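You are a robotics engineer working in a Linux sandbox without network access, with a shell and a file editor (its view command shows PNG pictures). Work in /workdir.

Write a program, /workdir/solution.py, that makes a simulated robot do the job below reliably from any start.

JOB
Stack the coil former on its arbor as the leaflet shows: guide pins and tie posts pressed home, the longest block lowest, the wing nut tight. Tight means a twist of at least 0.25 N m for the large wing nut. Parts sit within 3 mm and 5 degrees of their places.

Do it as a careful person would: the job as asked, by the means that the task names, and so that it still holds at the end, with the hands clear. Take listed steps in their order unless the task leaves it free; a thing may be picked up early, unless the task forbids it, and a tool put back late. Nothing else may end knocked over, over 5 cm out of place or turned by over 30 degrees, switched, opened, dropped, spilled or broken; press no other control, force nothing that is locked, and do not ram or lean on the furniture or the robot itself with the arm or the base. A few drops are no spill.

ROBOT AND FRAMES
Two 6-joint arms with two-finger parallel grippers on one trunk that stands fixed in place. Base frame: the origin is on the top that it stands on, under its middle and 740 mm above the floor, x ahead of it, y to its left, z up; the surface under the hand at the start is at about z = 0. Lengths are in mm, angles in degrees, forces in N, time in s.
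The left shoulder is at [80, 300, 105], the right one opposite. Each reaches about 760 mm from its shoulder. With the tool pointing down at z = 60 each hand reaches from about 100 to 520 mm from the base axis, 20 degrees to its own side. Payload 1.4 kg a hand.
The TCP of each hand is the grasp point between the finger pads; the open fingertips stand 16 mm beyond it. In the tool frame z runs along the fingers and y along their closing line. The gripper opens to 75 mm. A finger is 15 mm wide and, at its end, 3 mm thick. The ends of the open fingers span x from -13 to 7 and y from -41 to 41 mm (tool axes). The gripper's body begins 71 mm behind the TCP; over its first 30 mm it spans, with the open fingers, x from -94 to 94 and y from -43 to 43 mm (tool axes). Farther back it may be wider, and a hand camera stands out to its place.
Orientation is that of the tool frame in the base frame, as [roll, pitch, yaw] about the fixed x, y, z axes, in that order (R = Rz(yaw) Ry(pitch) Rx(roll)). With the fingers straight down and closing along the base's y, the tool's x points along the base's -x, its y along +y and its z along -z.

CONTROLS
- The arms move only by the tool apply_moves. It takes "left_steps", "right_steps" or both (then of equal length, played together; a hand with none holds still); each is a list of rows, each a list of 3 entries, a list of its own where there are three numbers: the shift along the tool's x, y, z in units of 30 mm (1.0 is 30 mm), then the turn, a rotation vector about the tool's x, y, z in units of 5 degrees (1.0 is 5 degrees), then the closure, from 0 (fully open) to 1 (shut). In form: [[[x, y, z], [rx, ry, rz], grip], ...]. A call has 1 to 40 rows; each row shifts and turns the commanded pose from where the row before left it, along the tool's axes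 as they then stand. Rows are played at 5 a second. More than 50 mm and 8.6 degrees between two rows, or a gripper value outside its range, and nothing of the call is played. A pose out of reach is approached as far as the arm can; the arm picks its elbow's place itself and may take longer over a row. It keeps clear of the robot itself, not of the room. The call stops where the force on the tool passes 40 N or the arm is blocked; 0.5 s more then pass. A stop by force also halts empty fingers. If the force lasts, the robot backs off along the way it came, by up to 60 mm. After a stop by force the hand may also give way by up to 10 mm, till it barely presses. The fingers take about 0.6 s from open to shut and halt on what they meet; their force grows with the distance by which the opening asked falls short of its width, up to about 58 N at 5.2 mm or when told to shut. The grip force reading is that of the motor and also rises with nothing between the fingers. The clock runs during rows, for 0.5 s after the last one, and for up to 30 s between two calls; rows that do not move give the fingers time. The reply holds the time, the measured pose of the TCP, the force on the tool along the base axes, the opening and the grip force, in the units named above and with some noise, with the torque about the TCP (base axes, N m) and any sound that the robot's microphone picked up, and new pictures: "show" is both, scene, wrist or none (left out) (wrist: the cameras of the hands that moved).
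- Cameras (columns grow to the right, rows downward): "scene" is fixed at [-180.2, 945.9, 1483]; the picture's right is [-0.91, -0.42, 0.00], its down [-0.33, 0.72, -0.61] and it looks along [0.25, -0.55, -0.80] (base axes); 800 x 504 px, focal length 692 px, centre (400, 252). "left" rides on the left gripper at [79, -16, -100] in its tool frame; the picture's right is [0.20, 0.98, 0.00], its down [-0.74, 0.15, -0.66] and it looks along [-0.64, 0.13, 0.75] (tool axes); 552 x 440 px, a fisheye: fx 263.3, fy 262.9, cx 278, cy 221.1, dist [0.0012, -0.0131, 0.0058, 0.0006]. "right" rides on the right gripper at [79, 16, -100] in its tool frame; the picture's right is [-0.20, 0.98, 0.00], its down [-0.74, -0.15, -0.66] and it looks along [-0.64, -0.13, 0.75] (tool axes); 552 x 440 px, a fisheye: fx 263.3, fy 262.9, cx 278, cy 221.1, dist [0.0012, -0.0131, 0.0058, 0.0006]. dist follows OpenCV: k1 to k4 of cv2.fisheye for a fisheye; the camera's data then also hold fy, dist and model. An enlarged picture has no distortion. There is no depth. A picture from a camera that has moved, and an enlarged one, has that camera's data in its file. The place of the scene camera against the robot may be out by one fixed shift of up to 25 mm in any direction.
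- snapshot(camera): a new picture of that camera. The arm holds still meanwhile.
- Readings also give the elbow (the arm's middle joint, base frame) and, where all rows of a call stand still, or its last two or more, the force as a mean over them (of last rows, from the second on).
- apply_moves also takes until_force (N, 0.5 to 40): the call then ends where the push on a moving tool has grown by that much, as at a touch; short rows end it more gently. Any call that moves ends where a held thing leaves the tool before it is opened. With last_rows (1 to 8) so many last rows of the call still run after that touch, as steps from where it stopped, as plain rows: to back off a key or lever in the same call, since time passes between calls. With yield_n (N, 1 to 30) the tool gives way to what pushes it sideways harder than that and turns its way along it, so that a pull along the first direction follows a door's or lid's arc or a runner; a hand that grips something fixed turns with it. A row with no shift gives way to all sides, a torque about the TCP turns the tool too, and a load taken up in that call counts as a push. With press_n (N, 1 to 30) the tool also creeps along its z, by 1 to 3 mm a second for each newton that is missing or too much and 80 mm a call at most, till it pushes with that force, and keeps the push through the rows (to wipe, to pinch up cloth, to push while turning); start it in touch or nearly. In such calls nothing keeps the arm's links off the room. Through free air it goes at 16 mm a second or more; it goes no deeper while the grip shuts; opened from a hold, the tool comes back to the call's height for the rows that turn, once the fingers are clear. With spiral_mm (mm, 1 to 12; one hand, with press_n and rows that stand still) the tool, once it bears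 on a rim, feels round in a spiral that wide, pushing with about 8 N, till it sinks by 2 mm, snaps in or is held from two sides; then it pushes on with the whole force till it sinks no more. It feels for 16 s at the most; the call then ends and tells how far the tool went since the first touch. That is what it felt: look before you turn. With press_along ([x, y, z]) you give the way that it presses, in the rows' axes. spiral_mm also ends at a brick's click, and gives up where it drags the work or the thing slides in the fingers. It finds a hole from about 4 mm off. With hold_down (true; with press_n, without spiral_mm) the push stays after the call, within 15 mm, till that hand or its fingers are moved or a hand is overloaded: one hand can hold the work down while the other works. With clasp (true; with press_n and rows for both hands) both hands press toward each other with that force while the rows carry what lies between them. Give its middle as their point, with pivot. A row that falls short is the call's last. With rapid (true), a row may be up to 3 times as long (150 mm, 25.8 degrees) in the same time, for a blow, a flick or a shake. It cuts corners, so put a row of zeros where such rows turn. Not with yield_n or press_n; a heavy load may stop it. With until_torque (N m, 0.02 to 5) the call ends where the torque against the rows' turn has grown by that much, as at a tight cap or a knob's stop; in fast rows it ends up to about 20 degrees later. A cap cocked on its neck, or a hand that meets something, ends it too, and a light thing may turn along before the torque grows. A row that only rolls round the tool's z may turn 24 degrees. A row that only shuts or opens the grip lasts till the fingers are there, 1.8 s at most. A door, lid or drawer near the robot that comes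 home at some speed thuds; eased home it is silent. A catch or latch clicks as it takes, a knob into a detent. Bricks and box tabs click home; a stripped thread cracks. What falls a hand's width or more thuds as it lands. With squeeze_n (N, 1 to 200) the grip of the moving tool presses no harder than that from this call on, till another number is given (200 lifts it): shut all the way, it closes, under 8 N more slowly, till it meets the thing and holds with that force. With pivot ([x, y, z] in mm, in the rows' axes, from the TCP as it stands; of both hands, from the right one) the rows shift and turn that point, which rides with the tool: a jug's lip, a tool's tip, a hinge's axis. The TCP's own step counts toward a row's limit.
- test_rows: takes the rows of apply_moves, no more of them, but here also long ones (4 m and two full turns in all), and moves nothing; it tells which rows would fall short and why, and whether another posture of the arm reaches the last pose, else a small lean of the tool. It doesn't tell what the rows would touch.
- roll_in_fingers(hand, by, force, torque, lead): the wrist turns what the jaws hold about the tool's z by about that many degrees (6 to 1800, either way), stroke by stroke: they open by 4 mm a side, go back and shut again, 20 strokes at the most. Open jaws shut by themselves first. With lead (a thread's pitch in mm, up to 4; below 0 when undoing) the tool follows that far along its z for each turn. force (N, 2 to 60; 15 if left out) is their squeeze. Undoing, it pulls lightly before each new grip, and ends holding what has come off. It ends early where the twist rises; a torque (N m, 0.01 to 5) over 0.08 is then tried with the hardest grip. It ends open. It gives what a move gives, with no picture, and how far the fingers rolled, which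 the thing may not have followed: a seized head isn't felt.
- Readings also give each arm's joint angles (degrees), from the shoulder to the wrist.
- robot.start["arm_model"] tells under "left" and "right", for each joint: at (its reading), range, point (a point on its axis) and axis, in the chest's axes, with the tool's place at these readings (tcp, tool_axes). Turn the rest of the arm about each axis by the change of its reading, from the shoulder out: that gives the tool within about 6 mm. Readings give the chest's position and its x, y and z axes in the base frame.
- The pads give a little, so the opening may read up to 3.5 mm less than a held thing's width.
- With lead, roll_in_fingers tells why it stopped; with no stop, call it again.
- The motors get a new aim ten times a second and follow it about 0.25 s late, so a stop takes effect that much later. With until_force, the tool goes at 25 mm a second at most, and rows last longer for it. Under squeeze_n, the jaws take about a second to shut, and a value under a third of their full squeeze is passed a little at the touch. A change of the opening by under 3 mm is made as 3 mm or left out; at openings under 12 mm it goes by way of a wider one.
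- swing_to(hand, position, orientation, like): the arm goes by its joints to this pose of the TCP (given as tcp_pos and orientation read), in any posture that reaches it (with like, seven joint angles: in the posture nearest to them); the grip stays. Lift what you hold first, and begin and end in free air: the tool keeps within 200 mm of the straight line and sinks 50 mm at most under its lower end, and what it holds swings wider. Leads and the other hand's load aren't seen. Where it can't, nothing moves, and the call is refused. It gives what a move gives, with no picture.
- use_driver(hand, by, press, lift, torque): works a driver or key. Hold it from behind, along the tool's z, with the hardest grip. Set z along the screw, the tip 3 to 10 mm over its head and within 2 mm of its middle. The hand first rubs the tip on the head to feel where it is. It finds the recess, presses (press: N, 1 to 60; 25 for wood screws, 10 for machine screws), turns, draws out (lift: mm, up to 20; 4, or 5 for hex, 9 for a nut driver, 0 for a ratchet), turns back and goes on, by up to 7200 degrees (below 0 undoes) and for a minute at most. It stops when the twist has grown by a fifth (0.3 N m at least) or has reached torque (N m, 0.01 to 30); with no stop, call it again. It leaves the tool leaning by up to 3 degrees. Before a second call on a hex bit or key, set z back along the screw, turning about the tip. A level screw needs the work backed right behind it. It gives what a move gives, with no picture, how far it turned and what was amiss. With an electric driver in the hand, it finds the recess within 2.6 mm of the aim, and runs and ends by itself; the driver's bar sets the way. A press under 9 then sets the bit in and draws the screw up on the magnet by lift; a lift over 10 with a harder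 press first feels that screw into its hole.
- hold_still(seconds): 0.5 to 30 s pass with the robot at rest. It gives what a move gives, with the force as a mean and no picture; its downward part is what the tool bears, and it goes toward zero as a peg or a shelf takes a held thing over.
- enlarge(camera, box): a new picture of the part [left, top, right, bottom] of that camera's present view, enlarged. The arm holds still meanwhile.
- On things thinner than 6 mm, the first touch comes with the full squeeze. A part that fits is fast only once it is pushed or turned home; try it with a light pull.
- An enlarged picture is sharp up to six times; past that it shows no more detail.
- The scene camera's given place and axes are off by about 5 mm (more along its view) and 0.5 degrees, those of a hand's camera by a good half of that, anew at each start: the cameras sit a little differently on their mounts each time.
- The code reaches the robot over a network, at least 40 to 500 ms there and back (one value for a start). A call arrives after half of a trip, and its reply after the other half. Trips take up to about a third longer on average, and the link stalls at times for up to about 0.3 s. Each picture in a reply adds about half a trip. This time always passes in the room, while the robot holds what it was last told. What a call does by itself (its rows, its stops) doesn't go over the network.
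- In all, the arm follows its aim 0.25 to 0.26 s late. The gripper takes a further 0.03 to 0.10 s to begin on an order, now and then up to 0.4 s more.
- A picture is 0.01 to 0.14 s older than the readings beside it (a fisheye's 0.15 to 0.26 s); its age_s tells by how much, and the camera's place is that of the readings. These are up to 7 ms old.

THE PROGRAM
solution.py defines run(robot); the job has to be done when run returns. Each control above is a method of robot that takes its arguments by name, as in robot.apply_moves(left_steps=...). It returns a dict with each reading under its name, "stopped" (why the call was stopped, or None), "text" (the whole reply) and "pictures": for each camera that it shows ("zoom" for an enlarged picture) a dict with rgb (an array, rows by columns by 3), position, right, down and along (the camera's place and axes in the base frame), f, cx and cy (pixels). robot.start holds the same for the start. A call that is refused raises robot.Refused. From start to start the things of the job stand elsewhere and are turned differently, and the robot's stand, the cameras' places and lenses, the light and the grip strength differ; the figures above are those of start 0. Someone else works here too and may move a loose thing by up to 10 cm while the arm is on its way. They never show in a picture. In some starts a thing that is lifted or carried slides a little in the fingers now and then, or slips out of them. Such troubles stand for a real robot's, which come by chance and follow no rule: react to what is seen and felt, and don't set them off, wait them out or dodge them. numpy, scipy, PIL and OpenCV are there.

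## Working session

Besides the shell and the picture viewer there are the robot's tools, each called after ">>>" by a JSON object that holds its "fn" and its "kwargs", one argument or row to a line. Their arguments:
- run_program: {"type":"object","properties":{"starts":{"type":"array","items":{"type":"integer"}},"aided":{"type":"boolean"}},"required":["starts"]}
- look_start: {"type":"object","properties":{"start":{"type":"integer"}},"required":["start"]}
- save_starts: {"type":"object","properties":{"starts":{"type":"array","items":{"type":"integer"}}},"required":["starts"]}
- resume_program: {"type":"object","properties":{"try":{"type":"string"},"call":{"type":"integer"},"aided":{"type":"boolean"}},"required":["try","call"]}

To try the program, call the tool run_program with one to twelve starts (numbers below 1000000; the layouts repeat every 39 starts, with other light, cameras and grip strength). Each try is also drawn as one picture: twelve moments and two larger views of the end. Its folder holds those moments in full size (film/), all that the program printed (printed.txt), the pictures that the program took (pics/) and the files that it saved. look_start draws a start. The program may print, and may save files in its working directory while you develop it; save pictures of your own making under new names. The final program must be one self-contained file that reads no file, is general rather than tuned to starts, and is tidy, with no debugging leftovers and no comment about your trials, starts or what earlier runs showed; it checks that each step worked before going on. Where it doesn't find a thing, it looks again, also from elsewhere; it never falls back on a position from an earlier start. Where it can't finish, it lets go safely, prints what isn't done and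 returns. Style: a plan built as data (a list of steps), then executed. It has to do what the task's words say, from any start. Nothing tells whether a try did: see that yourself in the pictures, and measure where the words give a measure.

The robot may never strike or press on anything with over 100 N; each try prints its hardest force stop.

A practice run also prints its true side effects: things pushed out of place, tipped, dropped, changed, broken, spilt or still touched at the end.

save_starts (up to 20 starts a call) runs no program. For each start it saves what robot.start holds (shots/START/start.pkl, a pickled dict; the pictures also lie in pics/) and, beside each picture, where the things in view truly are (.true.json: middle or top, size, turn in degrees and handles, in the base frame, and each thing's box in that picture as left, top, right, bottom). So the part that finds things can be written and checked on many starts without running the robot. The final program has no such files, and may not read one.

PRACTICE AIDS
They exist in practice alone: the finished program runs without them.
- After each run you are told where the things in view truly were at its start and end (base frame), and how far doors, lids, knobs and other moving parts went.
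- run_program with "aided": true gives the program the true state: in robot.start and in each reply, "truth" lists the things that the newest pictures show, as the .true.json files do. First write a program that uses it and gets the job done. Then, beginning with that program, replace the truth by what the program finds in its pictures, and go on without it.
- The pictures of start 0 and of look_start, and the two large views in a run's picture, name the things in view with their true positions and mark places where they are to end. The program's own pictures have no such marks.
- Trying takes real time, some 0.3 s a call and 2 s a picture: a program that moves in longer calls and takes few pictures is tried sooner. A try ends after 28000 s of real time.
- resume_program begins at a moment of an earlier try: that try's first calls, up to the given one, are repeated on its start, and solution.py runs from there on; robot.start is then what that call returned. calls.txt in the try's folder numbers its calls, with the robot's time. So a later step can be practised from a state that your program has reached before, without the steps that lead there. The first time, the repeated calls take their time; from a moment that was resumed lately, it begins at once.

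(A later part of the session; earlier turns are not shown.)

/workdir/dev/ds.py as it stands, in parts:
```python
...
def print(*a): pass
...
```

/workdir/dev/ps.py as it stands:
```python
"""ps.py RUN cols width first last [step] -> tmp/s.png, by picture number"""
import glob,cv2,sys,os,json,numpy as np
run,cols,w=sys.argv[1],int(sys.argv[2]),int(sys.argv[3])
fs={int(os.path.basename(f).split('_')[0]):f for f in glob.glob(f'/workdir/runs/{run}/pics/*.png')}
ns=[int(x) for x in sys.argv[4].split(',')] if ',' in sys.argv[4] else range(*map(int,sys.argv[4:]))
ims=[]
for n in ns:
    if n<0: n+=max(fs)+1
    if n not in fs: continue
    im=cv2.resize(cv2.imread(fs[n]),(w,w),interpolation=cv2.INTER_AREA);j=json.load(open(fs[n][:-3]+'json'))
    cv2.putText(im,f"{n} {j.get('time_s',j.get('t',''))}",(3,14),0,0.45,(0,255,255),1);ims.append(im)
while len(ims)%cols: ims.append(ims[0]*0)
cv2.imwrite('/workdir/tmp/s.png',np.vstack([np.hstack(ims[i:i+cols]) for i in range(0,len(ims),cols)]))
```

```bash
cd /workdir; cp src_033/85_steps.py src/85_steps.py; cat dev/lib.py | head -30; ls tmp/*.py dev/*.py | tr '\n' ' '; ls runs/034_start573/pics | grep png | tail -22 | tr '\n' ' '; tail -45 runs/034_start573/calls.txt | tr '\n' ';'; sed -n 1,45p src/70_world.py; grep -n "def vantage" -A28 src/60_space.py
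```

```text
"""load all src modules into one namespace"""
import glob,sys,pickle,json,os,re,time
sys.path.insert(0,'/workdir/dev')
from sheet import sheet
for _f in sorted(glob.glob('/workdir/src/[0-9]*.py')):
    exec(compile(open(_f).read(),_f,'exec'))
if os.path.exists('/workdir/tmp/s.png'): os.remove('/workdir/tmp/s.png')
np.set_printoptions(precision=2,suppress=True,linewidth=200)
@functools.lru_cache(maxsize=4)
def load_log(run):
    L=pickle.load(open(f'/workdir/runs/{run}/log.pkl','rb'))
    files=sorted(glob.glob(f'/workdir/runs/{run}/pics/*.png'),key=lambda f:int(os.path.basename(f).split('_')[0]))
    for k,p in L[0][2]['pictures'].items(): p['file']=f'/workdir/runs/{run}/pics/000_{k}.png'
    files=[f for f in files if not os.path.basename(f).startswith('000_')]
    ps=[p for nm,a,r in L[1:] if not isinstance(r,str) for p in r['pictures'].values()]
    for p,f in zip(ps[::-1],files[::-1]): p['file']=f
    return L
def with_rgb(run,n,r):
    r=dict(r);r['pictures']={k:dict(p,rgb=cv2.imread(p['file'])[:,:,::-1].copy() if os.path.exists(p.get('file','')) else np.ones((440,552,3),np.uint8)) for k,p in r['pictures'].items()};return r
class Replay:
    class Refused(Exception): pass
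    class End(BaseException): pass
    def __init__(s,run,until=None):
        s.run=run;s.log=load_log(run);s.n=0;s.start=with_rgb(run,0,s.log[0][2]);s.until=until or len(s.log)-1;s.t=0
    def __getattr__(s,name):
        def call(**k):
            if s.n>=s.until: raise s.End('end of log')
            s.n+=1;nm,args,r=s.log[s.n]
            if nm!=name: raise s.End(f'call {s.n}: {name} but log has {nm}')
            if isinstance(r,str): raise s.Refused(r)
dev/c1.py dev/dbg.py dev/ds.py dev/e1.py dev/e10.py dev/e2.py dev/e3.py dev/e4.py dev/e5.py dev/e6.py dev/e7.py dev/e8.py dev/e9.py dev/ent.py dev/ev.py dev/fake.py dev/grid.py dev/harness.py dev/kin.py dev/lag.py dev/lag2.py dev/lean.py dev/lib.py dev/m1.py dev/m2.py dev/m3.py dev/m4.py dev/m5.py dev/m6.py dev/m7.py dev/nut.py dev/oor.py dev/pics.py dev/pl.py dev/pl0.py dev/ps.py dev/rs.py dev/sb.py dev/sheet.py dev/show.py dev/slips.py dev/sub.py dev/tb.py dev/top.py dev/v1.py dev/v2.py dev/v3.py dev/v4.py dev/v5.py dev/v6.py dev/vis0.py dev/wall.py dev/xarm.py tmp/a.py tmp/b.py tmp/cut.py tmp/cut2.py tmp/cut3.py tmp/e.py tmp/e1.py tmp/e2.py tmp/e3.py tmp/ed.py tmp/ed1.py tmp/ed2.py tmp/ed3.py tmp/ed4.py tmp/exp.py tmp/full.py tmp/g1.py tmp/g2.py tmp/g3.py tmp/g4.py tmp/g5.py tmp/g6.py tmp/g7.py tmp/h1.py tmp/h2.py tmp/h3.py tmp/h4.py tmp/h5.py tmp/h6.py tmp/keep.py tmp/pa.py tmp/pb.py tmp/pc.py tmp/pn.py tmp/probe.py tmp/probe2.py tmp/sc.py tmp/sc2.py tmp/sc3.py tmp/solution_033.py tmp/t1.py tmp/t2.py tmp/tops.py tmp/v180.py tmp/why.py tmp/x1.py tmp/x2.py tmp/x3.py tmp/x4.py tmp/x5.py tmp/x6.py tmp/x7.py tmp/x8.py tmp/x9.py 515_zoom.png 521_zoom.png 524_zoom.png 525_zoom.png 528_zoom.png 529_zoom.png 533_zoom.png 534_zoom.png 538_zoom.png 539_zoom.png 543_zoom.png 546_zoom.png 557_zoom.png 568_zoom.png 580_zoom.png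 591_zoom.png 603_zoom.png 613_zoom.png 620_zoom.png 629_zoom.png 633_zoom.png 637_zoom.png 563 1229.6 s apply_moves;564 1229.7 s enlarge;565 1231.8 s apply_moves;566 1239.6 s apply_moves;567 1240.6 s apply_moves;568 1243.3 s apply_moves;569 1246.5 s apply_moves;570 1247.5 s apply_moves;571 1252.4 s apply_moves;572 1252.5 s enlarge;573 1254.8 s apply_moves;574 1262.5 s apply_moves;575 1267.1 s apply_moves;576 1267.2 s enlarge;577 1279.0 s apply_moves;578 1280.0 s apply_moves;579 1284.8 s apply_moves;580 1284.8 s enlarge;581 1287.2 s apply_moves;582 1293.2 s apply_moves;583 1294.0 s swing_to;584 1294.8 s swing_to;585 1296.0 s apply_moves;586 1297.2 s apply_moves;587 1298.4 s apply_moves;588 1299.5 s apply_moves;589 1300.7 s apply_moves;590 1301.8 s apply_moves;591 1303.0 s apply_moves;592 1304.2 s apply_moves;593 1305.3 s apply_moves;594 1306.5 s apply_moves;595 1307.7 s apply_moves;596 1308.8 s apply_moves;597 1310.0 s apply_moves;598 1311.2 s apply_moves;599 1312.3 s apply_moves;600 1313.5 s apply_moves;601 1314.6 s apply_moves;602 1315.8 s apply_moves;603 1317.0 s apply_moves;604 1318.1 s apply_moves;605 1319.1 s apply_moves;606 1322.1 s apply_moves;607 1326.0 s apply_moves;# ------------------------------------------------------------------------------------------------------- world

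TALLEST, LOWEST_FLIGHT = 120.0, 10.0    # floors for the hands while something is lost, and while nothing is
UNSEEN = Kind("unseen", Shape([box((280, 430), (-260, 260), (110, BASE_TOP + SHAFT)),     # arbor and leaflet
                               box((530, 570), (-450, 450), (110, 260))], step=20, spacing=20))


def steepness(sight):
    return np.degrees(np.arcsin(-sight[..., Z]))


class World:
    """The two hands and all that is known about the table."""

    def __init__(self, robot):
        self.hands = left, right = Hand(robot, "left"), Hand(robot, "right")
        left.partner, right.partner = right, left
        self.arbor = Thing(ARBOR)
        self.things = [self.arbor, Thing(UNSEEN, np.eye(4))]
        self.things += [Thing(kind) for kind, count in LOOSE.items() for _ in range(count)]
        self.bench = np.array([(-60.0, -420.0), (680.0, 420.0)])
        self.floor = TALLEST            # the hands stay above this
        self.last_seen = None           # where a thing was that has been lost
        self.setbacks = 0               # in the present step; each of them leads to other grips and viewpoints
        self.calibration = Calibration(self.hands, self.arbor)

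    def all(self, kind):
        return [thing for thing in self.things if thing.kind is kind]

    def lost(self, kind):
        return [thing for thing in self.all(kind) if thing.pose is None]

    def bodies(self, without=()):
        """All that stands or lies somewhere, as (shape, pose, allowance)."""
        held = [hand.held for hand in self.hands]
        bodies = [(thing.kind.shape, thing.pose, 0.3 if thing.placed or thing is self.arbor else 2.0)
                  for thing in self.things if thing.pose is not None and thing not in (*without, *held)]
        return bodies + ([] if self.arbor.pose is None else [(SOCKET.shape, self.arbor.pose, -0.5)])

    def blockers(self, *without):
        """All that may hide something from a camera."""
        loads = [(hand.held.kind.shape, hand.load, 1.5) for hand in self.hands
                 if hand.held not in (None, *without)]
        return self.bodies(without) + loads + [(gripper(round(hand.opening)), hand.pose, 1.0) for hand in self.hands]

108:    def vantage(self, target, distances, cost, blockers=()):
109-        """Joint angles from which the camera has the target in view, if possible past the blockers.
110-
111-        cost(joints, sight) rates the candidates; sight is the direction from the camera to the target.
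112-        """
113-        hand = self.hand
114-        heading, lean, roll, aside, distance = grid(np.arange(0, 360, 15), np.arange(-30, 91, 10), (-25, 0, 25),
115-                                                    (-15, 0, 15), distances)
116-        tools, lens = tool_pose(heading, lean, roll), hand.model.lens()
117-        sight = (tools @ lens @ turn(Y, aside) @ turn(X, 22))[:, :3, Z]
118-        eyes = target - distance[:, None] * sight
119-        tools = shift(*(eyes - where(tools @ lens)).T) @ tools
120-        joints = hand.model.joints(tools)
121-        lowest = (tools[:, Z, :3] @ gripper(OPEN, hand.side).corners.T).min(1) + tools[:, Z, 3]
122-        possible = np.flatnonzero((leeway(joints) > 5) & (lowest > self.floor + MARGIN))
123-        costs = (cost(joints, sight) + abs(aside) / 5)[possible]
124-        for shape, pose, grow in blockers:
125-            back = inverse(pose)
126-            costs += 100 * shape.hides(carry(back, target), carry(back, eyes[possible]), grow)
127-        for n in possible[np.argsort(costs)][:2500]:
128-            if self.clearance(joints[n], OPEN) > MARGIN + 4:
129-                return joints[n]
130-        raise Setback(f"the {hand.name} arm finds no place to look from")
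131-
132-    def best_way(self, tools, moves, opening, bonus=0.0, to_beat=-np.inf):
133-        """Of these tool poses, the one with the most room after each of the moves; as (rating, index or None)."""
134-        joints = self.hand.model.joints(moves[:, None] @ tools)
135-        room = leeway(joints).min(0)
136-        ratings = np.where(room > 3, np.minimum(room, 15) + bonus, -np.inf)
```

```bash
cd /workdir; python3 - <<'E'
import glob
for d in sorted(glob.glob('runs/03[234]_*')):
    C=[l.split() for l in open(d+'/calls.txt')][-110:]
    s=''
    for a,b in zip(C,C[1:]):
        dt=float(b[1])-float(a[1]);n=b[3]
        s+={'enlarge':'E','swing_to':'s','snapshot':'P'}.get(n) or ('.' if dt<1.75 else 'm')
    print(d[-3:],s[-75:])
E
for s in 390 394 401 410; do echo == $s; grep -h "torque\|STOPPED" runs/032_start$s/notes.txt | tail -22 | cut -c1-95; done
```

```text
390 mEm.mm.mm.mEm.mm.mm.mEm.mEm.mm.mm.mEm.mm.mm.mEm.mEmss....................mm
391 m.mEmmmm.mmmEmm.mm.mm.mEmmmm.mm.mEmm.mEmmEmm........mEmmss...............mm
392 m.mm.mEmm.mm.mm.mEmm.mEmmEmmmEmss...........................mEmmss.......mm
394 m.mEmm.mm.mm.mEmm.mmmm.mEmm.mm.mmmEmm.mm.mm.mEmmmEmmEmmss....m...........mm
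395 mm.mm.mEmm.mmmmmEmm.mm.mmmEmm.mmmm.mEmmmm.mmmEmm.mEmmmEmmEmmss...........mm
396 m.mmmmmEmm.mm.mm.mEmmEmmEmss.ss...mEmmmEmss....mEmmss....................mm
398 PmmPmmPmPmPmmPmmPmPmPEmPEmPmmPmmPmmPmmPEEmmPEmmPEmPmPmmPmmPmPmPmPEEmPmPmPEm
399 m.mm.mm.mEmm.mm.mm.mEmm.mm.mm.mEmm.mEm.mEmm........mEm.ss................mm
401 m.mm.mEmm.mm.mmmEmm.mm.mm.mEmm.mm.mm.mEmm.mEmmEmmmEm...........mEmmss....mm
409 mm.mm.mm.mEmm.mm.mm.mEmm.mm.mm.mEmmmEmss...mEmm.mEm.........mEmmss.......mm
410 m.mEmm.mm.mm.mEmm.mmmm.mEmm.mm.mEmmmEmss........................mEm.ss...mm
411 mm.mEmm.mm.mm.mEmm.mm.mm.mEmm.mm.mm.mEmm.mEmmEmm.mEmss...................mm
549 mm.mm.mm.mEmm.mEm.mm.mm.mEmss....mEmm.mEmmmEmmEmmmEm.........mEmmss......mm
553 .mm.mEmm.mm.mmss....mEm.mm.mm.mEmm.mm.mm.mEmm.mm.mm.mEmm........mEmmss...mm
556 m.mm.mEmm.mm.mm.mEmm.mm.mm.mEmm.mm.mm.mEmmmEm.mEmm...mEmss...............mm
558 mm.mm.mmmEmm.mm.mm.mEmm.mm.mm.mEm.mEmmmEmmEmmss.....mEmmss...............mm
559 m.mEmm.mm.mm.mEmm.mm.mm.mEmm.mm.mm.mEmm.mmmm.mEmm.mEm.mEmm.mEm...........mm
560 mm.mEmm.mm.mm.mEmm.mmmm.mEmm.mEmmEmm.mEmss................mEmmss.........mm
562 ss....mEmm.mm.mm.mEmm.mm.mEmmmEmss.......mEmss....mEmm..........mEmss....mm
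564 m.mEmm.mm.mm.mEmmEmmEmm.mmmm.mEmm.mm.mm.mEmm.mEmmEmm.......mEmmss........mm
568 m.mm.mm.mEmm.mm.mm.mEmm.mm.mm.mEmm.mEm.mEmm.mEmss........................mm
570 .mm.mm.mEmm.mm.mm.mEmm.mm.mm.mEmm.mm.mm.mEmm.mEm.mEmm.mEmss..............mm
571 .mm.mEmmmm.mmss....mEmm.mmss....mEmm.mm.mEmmEmmmEm..mEmss................mm
574 Em.mm.mmss...mEmm.mm.mm.mEmss...mEmmmm.mm.mEmmmEmmmEmmEmss...............mm
561 m.mEmm.mm.mmmEmm.mm.mm.mEmm.mm.mm.mEmm.mEmmEmmmEmss......................mm
563 .mm.mm.mEmm.mm.mm.mEmm.mm.mm.mEmm.mEm.mEmm.mEmss...........mEmss.........mm
569 mm.mm.mm.mEmm.mm.mm.mEmm.mm.mm.mEmm.mEm.mEmm.mEmss.......................mm
573 m.mEmm.mm.mm.mEmmmm.mm.mEmmmm.mEmm.mm.mEmmmEm.mEmmss.....................mm
575 mm.mm.mEmm.mm.mm.mEmm.mm.mm.mEmmmEm.mEmm.mEmss...........................mm
576 mEmm.mm.mm.mEmm.mm.mm.mEmm.mm.mm.mEmm.mEmmEmmEmss........................mm
577 .mm.mm.mEmm.mm.mm.mEmm.mEm.mEmmmEmss............................mEmmss...mm
578 mm.mm.mmmEmm.mmmm.mEmmmm.mmmEm.mm.mmmEm.mmmmmEmmmEm..mEmmss..............mm
579 mm.mEm.mm.mm.mEmm.mm.mm.mEmm.mm.mm.mEmm.mm.mm.mEmm.mm.mEmm.mEm.mEmm......mm
581 .mm.mm.mEmm.mmmm.mEmm.mm.mm.mEmss....mEmmmEmmEmmmEmss....................mm
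583 mEmm.mm.mm.mEmm.mm.mm.mEmm.mEmmEmmmEmss..................................mm
584 m.mEmmEEmmEEmmmmEEmmE.mmEmmEmmEmmmmEmmEmmmms..sms.ssmmEmPEmmEmmss..m.ss.ssm
== 390
602 1479s   torque [0.2  0.01 0.04] yaw 91.4 w 18.7 F [-4. -2.  2.]
606 1494s STOPPED stopped in row 20 (right hand): the torque grew by the amount asked; the comm
608 1496s   torque [ 0.03 -0.04 -0.01] yaw 140.3 w 49.0 F [-1. -1.  1.]
609 1498s   torque [0.27 0.05 0.34] yaw 138.5 w 49.0 F [-3. -6.  5.]
610 1499s   torque [0.35 0.16 0.34] yaw 136.3 w 49.0 F [-2. -6.  5.]
611 1500s   torque [0.31 0.2  0.37] yaw 134.1 w 49.0 F [-1. -5.  5.]
612 1502s   torque [0.38 0.15 0.41] yaw 132.2 w 49.0 F [-1. -5.  6.]
613 1503s   torque [0.34 0.16 0.43] yaw 131.2 w 49.0 F [-2. -5.  5.]
614 1504s   torque [0.37 0.15 0.41] yaw 129.5 w 49.0 F [-4. -6.  5.]
615 1506s   torque [0.36 0.25 0.42] yaw 127.8 w 49.0 F [-2. -5.  6.]
616 1507s   torque [0.39 0.29 0.44] yaw 126.3 w 49.0 F [-0. -4.  2.]
617 1508s   torque [0.37 0.29 0.46] yaw 124.8 w 49.0 F [-0. -4.  2.]
618 1510s   torque [0.36 0.3  0.43] yaw 123.3 w 49.0 F [-2. -4.  2.]
619 1511s   torque [0.38 0.26 0.46] yaw 121.7 w 49.0 F [-2. -5.  0.]
620 1512s   torque [0.35 0.26 0.42] yaw 120.3 w 49.0 F [-2. -5.  1.]
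621 1514s   torque [0.4  0.21 0.47] yaw 118.9 w 49.0 F [-3. -6.  1.]
622 1515s   torque [0.41 0.22 0.47] yaw 117.5 w 49.0 F [-2. -5.  0.]
623 1516s   torque [0.51 0.07 0.47] yaw 115.8 w 49.0 F [-4. -6.  0.]
624 1518s   torque [0.46 0.09 0.51] yaw 114.6 w 49.0 F [-4. -6. -1.]
625 1519s   torque [0.4  0.17 0.49] yaw 113.2 w 49.0 F [-3. -5. -0.]
626 1520s   torque [0.55 0.18 0.51] yaw 111.4 w 49.0 F [-3. -7.  0.]
627 1522s   torque [0.39 0.17 0.57] yaw 110.1 w 49.0 F [-2. -6.  0.]
== 394
510 1391s   torque [0.02 0.1  0.06] yaw 91.6 w 18.9 F [-0. -1.  0.]
513 1400s   torque [ 0.28 -0.03  0.06] yaw 90.2 w 48.8 F [-1. -3. -0.]
516 1408s   torque [-0.11  0.07  0.08] yaw 92.1 w 17.4 F [-2. -1.  1.]
521 1426s   torque [0.13 0.07 0.11] yaw 90.0 w 49.2 F [-1. -3.  0.]
524 1443s   torque [ 0.1  -0.09  0.06] yaw 90.2 w 18.5 F [-1. -3. -0.]
528 1463s STOPPED stopped in row 27 (right hand): the torque grew by the amount asked; the comm
530 1465s   torque [0.24 0.07 0.04] yaw 105.8 w 49.2 F [ 1. -1.  0.]
531 1467s   torque [0.32 0.12 0.41] yaw 104.0 w 49.2 F [ 4. -1.  0.]
532 1469s   torque [0.11 0.14 0.39] yaw 102.8 w 49.2 F [ 3. -0. -8.]
533 1470s   torque [0.27 0.04 0.43] yaw 101.0 w 49.2 F [ 1. -3.  0.]
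534 1472s   torque [0.24 0.1  0.41] yaw 99.6 w 49.2 F [ 0. -2.  0.]
535 1474s   torque [0.36 0.09 0.41] yaw 97.8 w 49.2 F [ 1. -2. -1.]
536 1475s   torque [0.29 0.02 0.45] yaw 96.4 w 49.2 F [-1. -3.  1.]
537 1477s   torque [0.21 0.09 0.48] yaw 95.0 w 49.2 F [ 2. -2. -1.]
538 1479s   torque [0.2  0.1  0.46] yaw 93.7 w 49.2 F [-0. -2. -0.]
539 1480s   torque [0.37 0.08 0.49] yaw 92.0 w 49.2 F [ 0. -3.  1.]
540 1482s   torque [0.37 0.05 0.5 ] yaw 90.6 w 49.2 F [-0. -3.  0.]
541 1483s   torque [ 0.41 -0.02  0.51] yaw 89.0 w 49.2 F [ 0. -3. -0.]
542 1485s   torque [ 0.42 -0.02  0.48] yaw 87.6 w 49.2 F [ 0. -4.  0.]
543 1486s   torque [0.25 0.08 0.54] yaw 86.5 w 49.2 F [ 0. -3. -1.]
544 1488s   torque [0.41 0.05 0.54] yaw 84.8 w 49.2 F [ 1. -4. -0.]
545 1490s   torque [0.28 0.07 0.59] yaw 83.3 w 49.2 F [ 0. -4. -1.]
== 401
509 1196s   torque [ 0.01 -0.34  0.03] yaw 10.9 w 49.2 F [-3. -0.  1.]
512 1203s   torque [0.   0.19 0.1 ] yaw 12.0 w 18.5 F [-1. -0. -2.]
515 1211s   torque [-0.08 -0.3   0.04] yaw 10.9 w 47.9 F [-3.  0. -2.]
520 1221s   torque [0.08 0.05 0.1 ] yaw 11.5 w 18.7 F [-1. -0. -1.]
524 1239s   torque [0.1  0.13 0.08] yaw 10.2 w 48.8 F [-2. -0.  1.]
528 1256s   torque [0.12 0.07 0.04] yaw 10.5 w 18.7 F [-2.  0. -0.]
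531 1274s   torque [ 0.01 -0.11  0.32] yaw 10.9 w 48.8 F [-2. -1. -0.]
532 1275s   torque [ 0.11 -0.14  0.29] yaw 8.8 w 48.8 F [-3. -1. -0.]
533 1276s   torque [ 0.15 -0.08  0.36] yaw 6.4 w 48.8 F [-3.  0.  0.]
534 1278s   torque [-0.05 -0.22  0.34] yaw 4.4 w 48.8 F [-4. -0. -1.]
535 1279s   torque [ 0.13 -0.09  0.37] yaw 2.7 w 48.8 F [-3. -1.  1.]
536 1280s   torque [ 0.03 -0.2   0.41] yaw 0.5 w 48.8 F [-2. -1.  0.]
537 1282s   torque [ 0.09 -0.11  0.41] yaw -1.0 w 48.8 F [-3. -1.  0.]
538 1283s   torque [ 0.07 -0.22  0.45] yaw -2.7 w 48.8 F [-4. -1. -0.]
539 1284s   torque [ 0.11 -0.29  0.42] yaw -4.4 w 48.8 F [-3. -2. -1.]
540 1286s   torque [ 0.07 -0.11  0.45] yaw -5.7 w 48.8 F [-3. -1.  0.]
541 1287s   torque [ 0.12 -0.13  0.46] yaw -6.9 w 49.0 F [-3. -1.  0.]
546 1301s STOPPED stopped in row 14 (left hand): the torque grew by the amount asked; the comma
548 1303s   torque [ 0.1  -0.1   0.04] yaw 51.5 w 17.5 F [-1. -0. -1.]
549 1304s   torque [0.11 0.06 0.49] yaw 50.7 w 17.5 F [ 2. -3.  2.]
550 1306s   torque [0.16 0.   0.49] yaw 49.2 w 17.6 F [ 0. -3.  1.]
551 1307s   torque [ 0.12 -0.04  0.5 ] yaw 47.7 w 17.6 F [ 2. -4.  0.]
== 410
537 1196s   torque [0.26 0.03 0.38] yaw 106.5 w 18.3 F [ 0. -4. -0.]
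538 1197s   torque [ 0.22 -0.03  0.38] yaw 104.9 w 18.3 F [ 0. -3.  0.]
539 1198s   torque [0.19 0.07 0.43] yaw 103.1 w 18.3 F [ 1. -3.  1.]
540 1199s   torque [0.16 0.12 0.45] yaw 101.6 w 18.6 F [ 0. -4.  0.]
541 1200s   torque [0.28 0.02 0.45] yaw 99.9 w 18.6 F [ 0. -4.  0.]
542 1202s   torque [0.14 0.11 0.44] yaw 98.8 w 18.6 F [ 1. -3. -0.]
543 1203s   torque [0.2  0.12 0.48] yaw 97.1 w 18.6 F [-0. -3. -0.]
544 1204s   torque [0.   0.06 0.48] yaw 96.2 w 18.6 F [ 0. -3. -0.]
545 1205s   torque [0.15 0.05 0.51] yaw 94.4 w 18.6 F [ 0. -3.  1.]
546 1206s   torque [0.19 0.08 0.47] yaw 93.1 w 18.6 F [ 1. -2.  0.]
547 1208s   torque [0.11 0.07 0.48] yaw 91.7 w 18.6 F [ 0. -2. -1.]
548 1209s   torque [ 0.04 -0.01  0.38] yaw 89.9 w 18.6 F [-0. -2.  0.]
549 1210s   torque [0.12 0.04 0.38] yaw 87.8 w 18.6 F [ 1. -3.  0.]
550 1211s   torque [0.08 0.06 0.38] yaw 86.1 w 18.6 F [-0. -3.  1.]
551 1212s   torque [0.07 0.04 0.35] yaw 84.1 w 18.6 F [ 0. -3.  1.]
552 1214s   torque [0.02 0.02 0.29] yaw 82.0 w 18.6 F [-0. -2.  0.]
553 1215s   torque [-0.03  0.03  0.23] yaw 79.7 w 18.6 F [-0. -2.  0.]
554 1216s   torque [ 0.04 -0.02  0.18] yaw 76.7 w 18.6 F [-1. -2.  0.]
559 1226s STOPPED stopped in row 5 (right hand): the torque grew by the amount asked; the comma
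561 1228s   torque [0.08 0.31 0.09] yaw 173.0 w 49.3 F [ 2. -0. -0.]
562 1229s   torque [0.06 0.24 0.54] yaw 171.5 w 49.3 F [ 4. -1. -0.]
563 1230s   torque [0.12 0.16 0.57] yaw 170.1 w 49.3 F [ 3. -1.  0.]
```

```bash
cd /workdir; python3 dev/ps.py 034_start573 4 380 538,539,543,546,568,591,613,620,629,633,637 >/dev/null; ls tmp/s.png
```

```text
tmp/s.png
```

View /workdir/tmp/s.png

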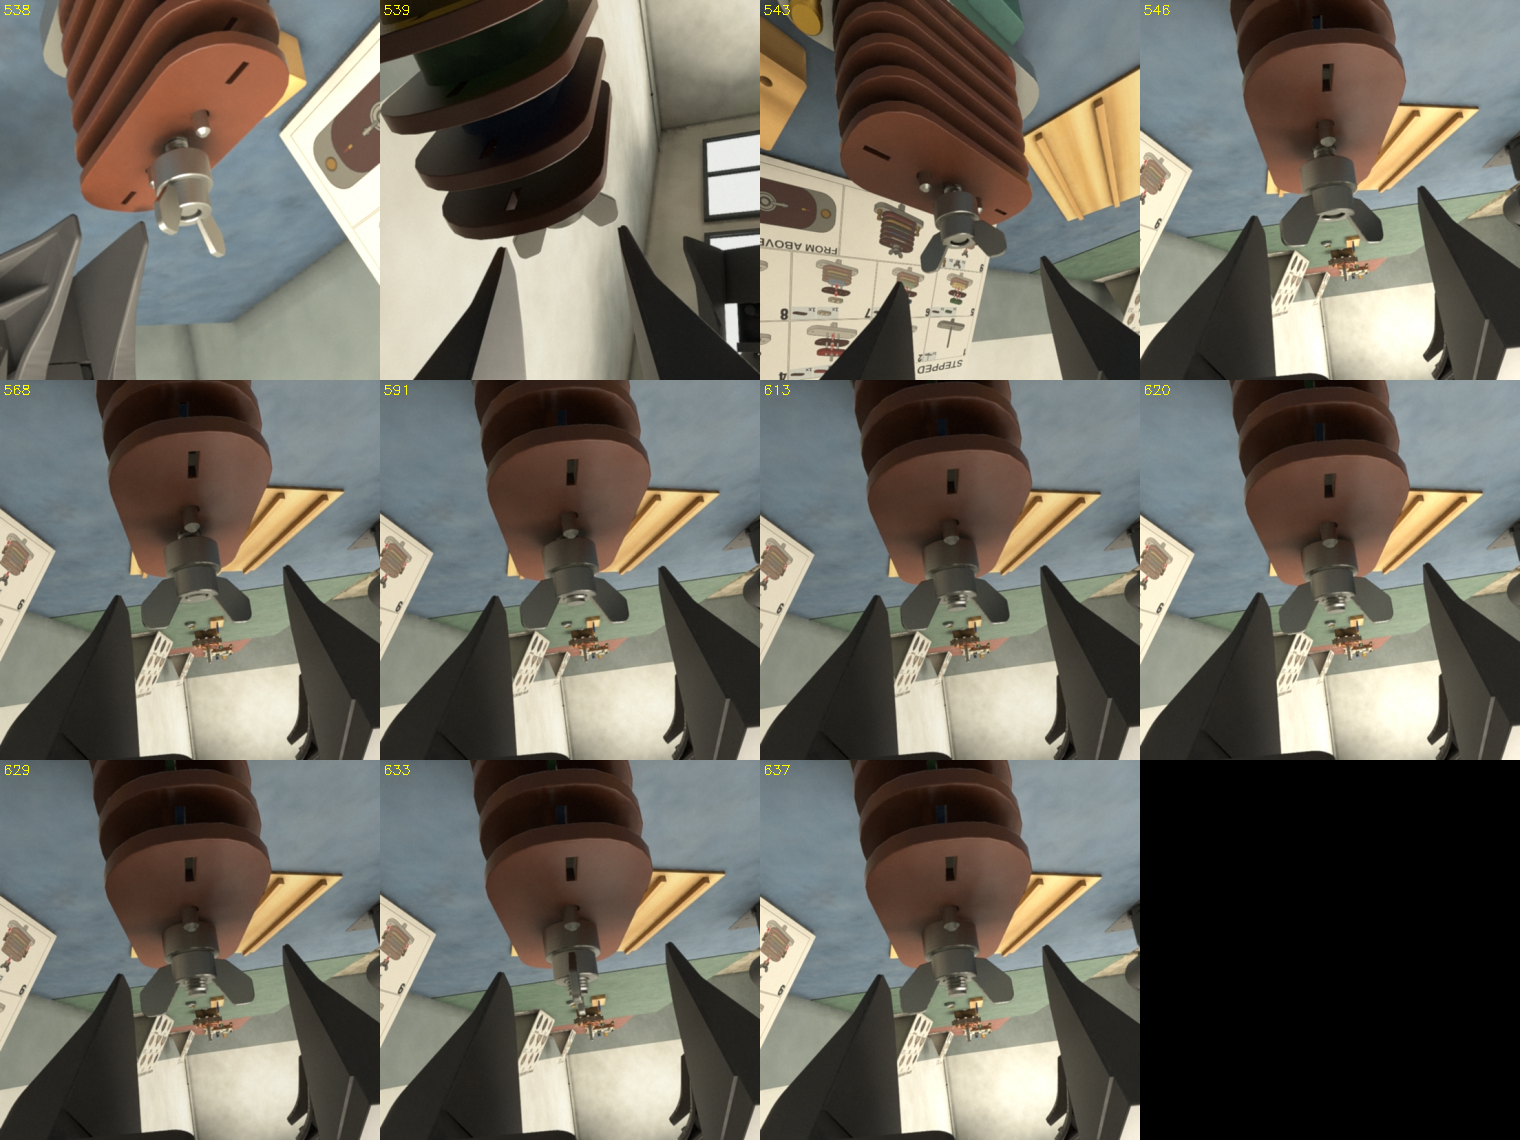

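```bash
cd /workdir; sed -n 132,150p src/60_space.py; grep -n "def spins" -A5 src/75_grasps.py; grep -n "class Step" -B1 -A12 src/75_grasps.py; grep -n "def plan_placing" -A22 src/75_grasps.py; grep -n "def best_of" -A6 src/50_vision.py; sed -n 160,190p src/50_vision.py; grep -n "def grid" -A4 src/10_geometry.py; grep -n "^ABOVE\|^MARGIN\|^CRAMPED" src/*.py
```

```text
    def best_way(self, tools, moves, opening, bonus=0.0, to_beat=-np.inf):
        """Of these tool poses, the one with the most room after each of the moves; as (rating, index or None)."""
        joints = self.hand.model.joints(moves[:, None] @ tools)
        room = leeway(joints).min(0)
        ratings = np.where(room > 3, np.minimum(room, 15) + bonus, -np.inf)
        best = (to_beat, None)
        for n in np.argsort(-ratings):
            if ratings[n] <= best[0]:
                break
            gap = 8.0
            for posture in joints[:, n]:
                gap = min(gap, self.clearance(posture, opening)) if gap >= 2 else gap
            if gap >= 2 and ratings[n] + 3 * (gap - 8) > best[0]:
                best = (ratings[n] + 3 * (gap - 8), n)
        return best


38:def spins(kind):
39-    return turn(Z, np.arange(0, 360, kind.spin))
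40-
41-
42-def most_upright(tools):
43-    """Which of these tool poses points down most, with the fingers most level."""
7-@dataclass
8:class Step:
9-    """One part and its seat.  Heights are those of the part's foot above the arbor's base."""
10-    action: object
11-    kind: Kind
12-    x: float                            # along the base
13-    rim: float                          # where it first meets the arbor
14-    free: float                         # at or below which it may be let go
15-    home: float                         # where it ends
16-    slack: float                        # how much higher it may be seen and still count as there
17-
18-
19-@dataclass
20-class Grasp:
58:def plan_placing(space, arbor, step, grip):
59-    """How a hand with this grip best puts the part on the arbor."""
60-    seats = arbor @ shift(step.x) @ spins(step.kind)
61-    opening = ajar(step.kind, 8)
62-    crosswise = -4 * abs((seats @ grip)[:, :3, Y] @ arbor[:3, Y]) * (step.kind is PIN)
63-    rating, n = space.best_way(seats @ grip, shift(z=np.linspace(step.free, step.rim + 10, 4)), opening, crosswise)
64-    if n is None:
65-        return Placing(rating)
66-    low = step.free
67-    for height in np.arange(step.home, step.free, 3)[::-1]:
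68-        joints = space.hand.model.joints(shift(z=height) @ seats[n] @ grip)
69-        if leeway(joints) < 3 or space.clearance(joints, opening) < 4:
70-            break
71-        low = height
72-    return Placing(rating - 0.3 * (low - step.home), seats[n], low)
73-
74-
75-def plan_picking(space, thing, grip, rise):
76-    """How a hand best takes this grip on a thing that is then to rise by so much."""
77-    kind = thing.kind
78-    grips = spins(kind) @ grip
79-    tools = thing.pose @ grips
80-    fingers_open = gripper(round(ajar(kind, 14)))
16:def best_of(fits):
17-    return max(fits, key=lambda found: found.support, default=Fit(np.eye(4), 0.0, 0.0))
18-
19-
20-class View:
21-    """A hand camera's picture, with the camera's pose and the joint angles at which it was taken."""
22-
    for reach in reaches:
        matches, supported, seen = [], [], []
        for view in views:
            points, pixels, normals, share = view.expect(shape, placed(), blockers)
            seen.append(share)
            if len(points) >= 8:
                offsets = view.nearest_edges(pixels, normals, reach)
                supported.append(np.mean((abs(offsets) < 1) & (view.agreement(pixels, normals)[0] > 0.25)))
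                found = np.isfinite(offsets)
                matches.append((view, points[found], normals[found], ((pixels * normals).sum(1) + offsets)[found]))
        if not matches:
            return Fit(start, 0.0, 0.0)
        for _ in range(3):
            rows, misses = [], []
            for view, points, normals, targets in matches:
                points = carry(placed(), points)
                probes = points + np.vstack([np.zeros(3), 0.01 * frame[:3, :3].T])[:, None]
                places = (view.pixels(probes) * normals).sum(-1)
                slopes = (places[1:] - places[0]).T / 0.01
                miss = targets - places[0]
                weight = 2 * min(1, 8 / math.sqrt(len(miss) + 1)) / np.hypot(1, miss / (0.2 * reach))
                levers = carry(back, points) - motion[:3]
                rows.append(weight[:, None] * np.hstack([slopes, np.cross(levers, slopes) * RAD]))
                misses.append(weight * miss)
            rows = np.vstack(rows)
            values = np.concatenate(misses) + rows @ motion
            motion = np.linalg.solve(rows.T @ rows + np.diag(1 / np.square(spread)), rows.T @ values)
    return Fit(placed(), np.mean(np.sqrt(supported)) ** 2, max(seen), rows, values - rows @ motion)


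def join(shape, start, frame, spread, views, guesses, reach, blockers):
42:def grid(*values):
43-    """All combinations of the values, as one flat array for each of them."""
44-    return [axis.ravel() for axis in np.meshgrid(*values, indexing="ij")]
45-
46-
src/60_space.py:3:MARGIN = 16.0                           # kept from everything while travelling
src/75_grasps.py:3:ABOVE = 40.0                            # a hand looks at a thing from so far above its grip
src/75_grasps.py:4:CRAMPED = 3.0                           # a way to lift a thing that rates lower has little room
```

```bash
cd /workdir; sed -n 1,107p src/60_space.py; grep -n "def tool_pose" -A5 src/*.py; grep -n "def ajar" -A4 src/*.py
```

```text
# ---------------------------------------------------------------------------------------------- room to move in

MARGIN = 16.0                           # kept from everything while travelling
REST = np.array([0, -35, 105, 75, 90, 0.0])             # joint angles of an arm that is drawn in
MAST = where(shift(-15, 0, np.arange(30, 800, 40)))
STANDS = box((60,), (-300, 300), (20, 60))
FEET = box((30, 90), np.outer((1, -1), np.arange(205, 400, 38)).ravel(), (0,))


class Space:
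    """What one hand has to keep clear of, with the other arm as it stands or at each of the given joint angles."""

    def __init__(self, world, hand, without=(), others=None, floor=None):
        self.hand, self.bench = hand, world.bench
        self.floor = world.floor if floor is None else floor
        other = hand.partner
        others = np.atleast_2d(other.joints if others is None else others)
        riding = [(other.shape, np.eye(4))] + ([(other.held.kind.shape, other.hold)] if other.held else [])
        points = surface(world.bodies(without)
                         + [(shape, tool @ hold, 0) for tool in other.model.tool(others) for shape, hold in riding])
        self.points = points[points[:, Z] > (floor or 0) + 4]
        self.tall = points[points[:, Z] > 28][::3]
        self.balls = np.vstack([*arm_balls(others, other.side), MAST])
        self.other_as_read = np.vstack([carry(tool, gripper(OPEN, other.side).cloud[::6])
                                        for tool in forward(others, other.side)])

    def clearance(self, joints, opening, load=None):
        """The smallest gap round the arm at these joint angles; a load is (shape, pose in the tool frame)."""
        hand = self.hand
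        tool = hand.model.tool(joints)
        shape = gripper(round(opening), hand.side)
        corners = carry(tool, shape.corners)
        arm = arm_balls(joints, hand.side)
        body, arm = np.vstack([self.balls, STANDS, arm[:8]]), arm[4:]
        heights = corners[:, Z] - self.floor
        gaps = [np.where(shape.corners[:, Z] > 0, 8 + 3 * heights, heights - 2).min(),     # fingertips may graze
                arm[:, Z].min() - ARM_RADIUS - self.floor, self.bench[1, X] - corners[:, X].max(),
                min(corners[:, Y].min(), arm[:, Y].min() - ARM_RADIUS) - self.bench[0, Y],
                cdist(arm, self.tall).min(initial=999) - ARM_RADIUS, cdist(arm, self.balls).min() - 2 * ARM_RADIUS - 10]
        for piece, pose in [(shape, tool)] + ([(load[0], tool @ load[1])] if load else []):
            back = inverse(pose)
            near = self.points[norm(self.points - carry(pose, piece.middle)) < piece.radius + 30]
            gaps += [piece.distance(carry(back, near)).min(initial=99), piece.distance(carry(back, body)).min() - 45]
        if load:
            gaps.append(carry(tool @ load[1], load[0].corners)[:, Z].min())
        return min(*gaps, self.allowance(joints, shape, body))

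    def allowance(self, joints, shape, body):
        """The gap to where the robot, going by its readings, may itself stop a gripper of this shape.

        It often allows less, so the gap falls off slowly below 8 mm.
        """
        back = inverse(forward(joints, self.hand.side))
        gap = min(shape.distance(carry(back, np.vstack([body, FEET]))).min() - 55,
                  gripper(OPEN, self.hand.side).distance(carry(back, self.other_as_read)).min() - 32)
        return min([8 + max(gap, gap / 3)] + [3 * abs(joints - posture).max() - 12 for posture in self.hand.barred])

    def route(self, goal):
        """Joint angles to go through on the way to the goal: the shortest free way over lifted and random postures."""
        hand = self.hand
        random = np.random.default_rng(0)
        ends = np.array([hand.joints, goal])
        tools = hand.model.tool(ends)
        lifts = [ends + [0, shoulder, elbow, 0, 0, 0]
                 for shoulder, elbow in ((-5, 0), (-8, -5), (-20, 5), (-20, -15), (-35, 5))]
        lifts += [hand.model.joints(moved) for by in (30, 70) for moved in (shift(z=by) @ tools, tools @ shift(z=-by))]
        for margin, count in ((MARGIN, 60), (0.7 * MARGIN, 150), (0.4 * MARGIN, 300)):
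            scattered = (hand.joints + random.uniform(-0.2, 1.2, (count, 6)).clip(0, 1) * (goal - hand.joints)
                         + random.normal([0, -18, -5, 0, 0, 0], [15, 12, 15, 15, 10, 15], (count, 6)))
            nodes = np.vstack([*lifts, REST, scattered])
            way = self.shortest_way(np.vstack([ends, nodes[leeway(nodes) > 3]]), margin, random)
            if way is not None:
                return way
        raise Setback(f"the {hand.name} arm finds no free way")

    def shortest_way(self, nodes, margin, random):
        """From the first of these postures to the second; near those two, the gap may be as small as it is there."""
        hand = self.hand
        load = hand.held and (hand.held.kind.shape, hand.hold)
        ends = [(where(forward(end, hand.side)), self.clearance(end, hand.opening, load)) for end in nodes[:2]]

        def is_free(joints):
            tip = where(forward(joints, hand.side))
            need = min([margin] + [gap - 1 + margin / 80 * norm(tip - place) for place, gap in ends])
            return self.clearance(joints, hand.opening, load) >= need

        def is_open(a, b):
            count = math.ceil(strides(forward(np.linspace(a, b, 5), hand.side)).sum() / margin)
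            return all(is_free(a + (b - a) * part) for part in random.permutation(np.linspace(0, 1, count + 1)))

        lengths, checked = cdist(nodes, nodes) + 10, set()
        while True:
            distance, after = dijkstra(lengths, indices=1, return_predecessors=True)
            if np.isinf(distance[0]):
                return None
            way = [0]
            while way[-1] != 1:
                way.append(after[way[-1]])
            for a, b in zip(way, way[1:]):
                if (a, b) not in checked and not is_open(nodes[a], nodes[b]):
                    blocked = slice(None) if b > 1 and not is_free(nodes[b]) else a
                    lengths[blocked, b] = lengths[b, blocked] = np.inf
                    break
                checked.add((a, b))
            else:
                return nodes[way[1:]]

src/10_geometry.py:99:def tool_pose(heading, lean, roll=0.0):
src/10_geometry.py-100-    """Fingers down, camera looking along the heading; a lean swings the fingers ahead and lowers the camera."""
src/10_geometry.py-101-    return turn(Z, heading) @ turn(Y, 180 - np.asarray(lean, float)) @ turn(X, roll)
src/10_geometry.py-102-
src/10_geometry.py-103-
src/75_grasps.py:47:def ajar(kind, by):
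src/75_grasps.py-48-    return min(kind.width + by, OPEN)
src/75_grasps.py-49-
src/75_grasps.py-50-
src/75_grasps.py-51-def picking_space(world, hand, thing, without=()):
```

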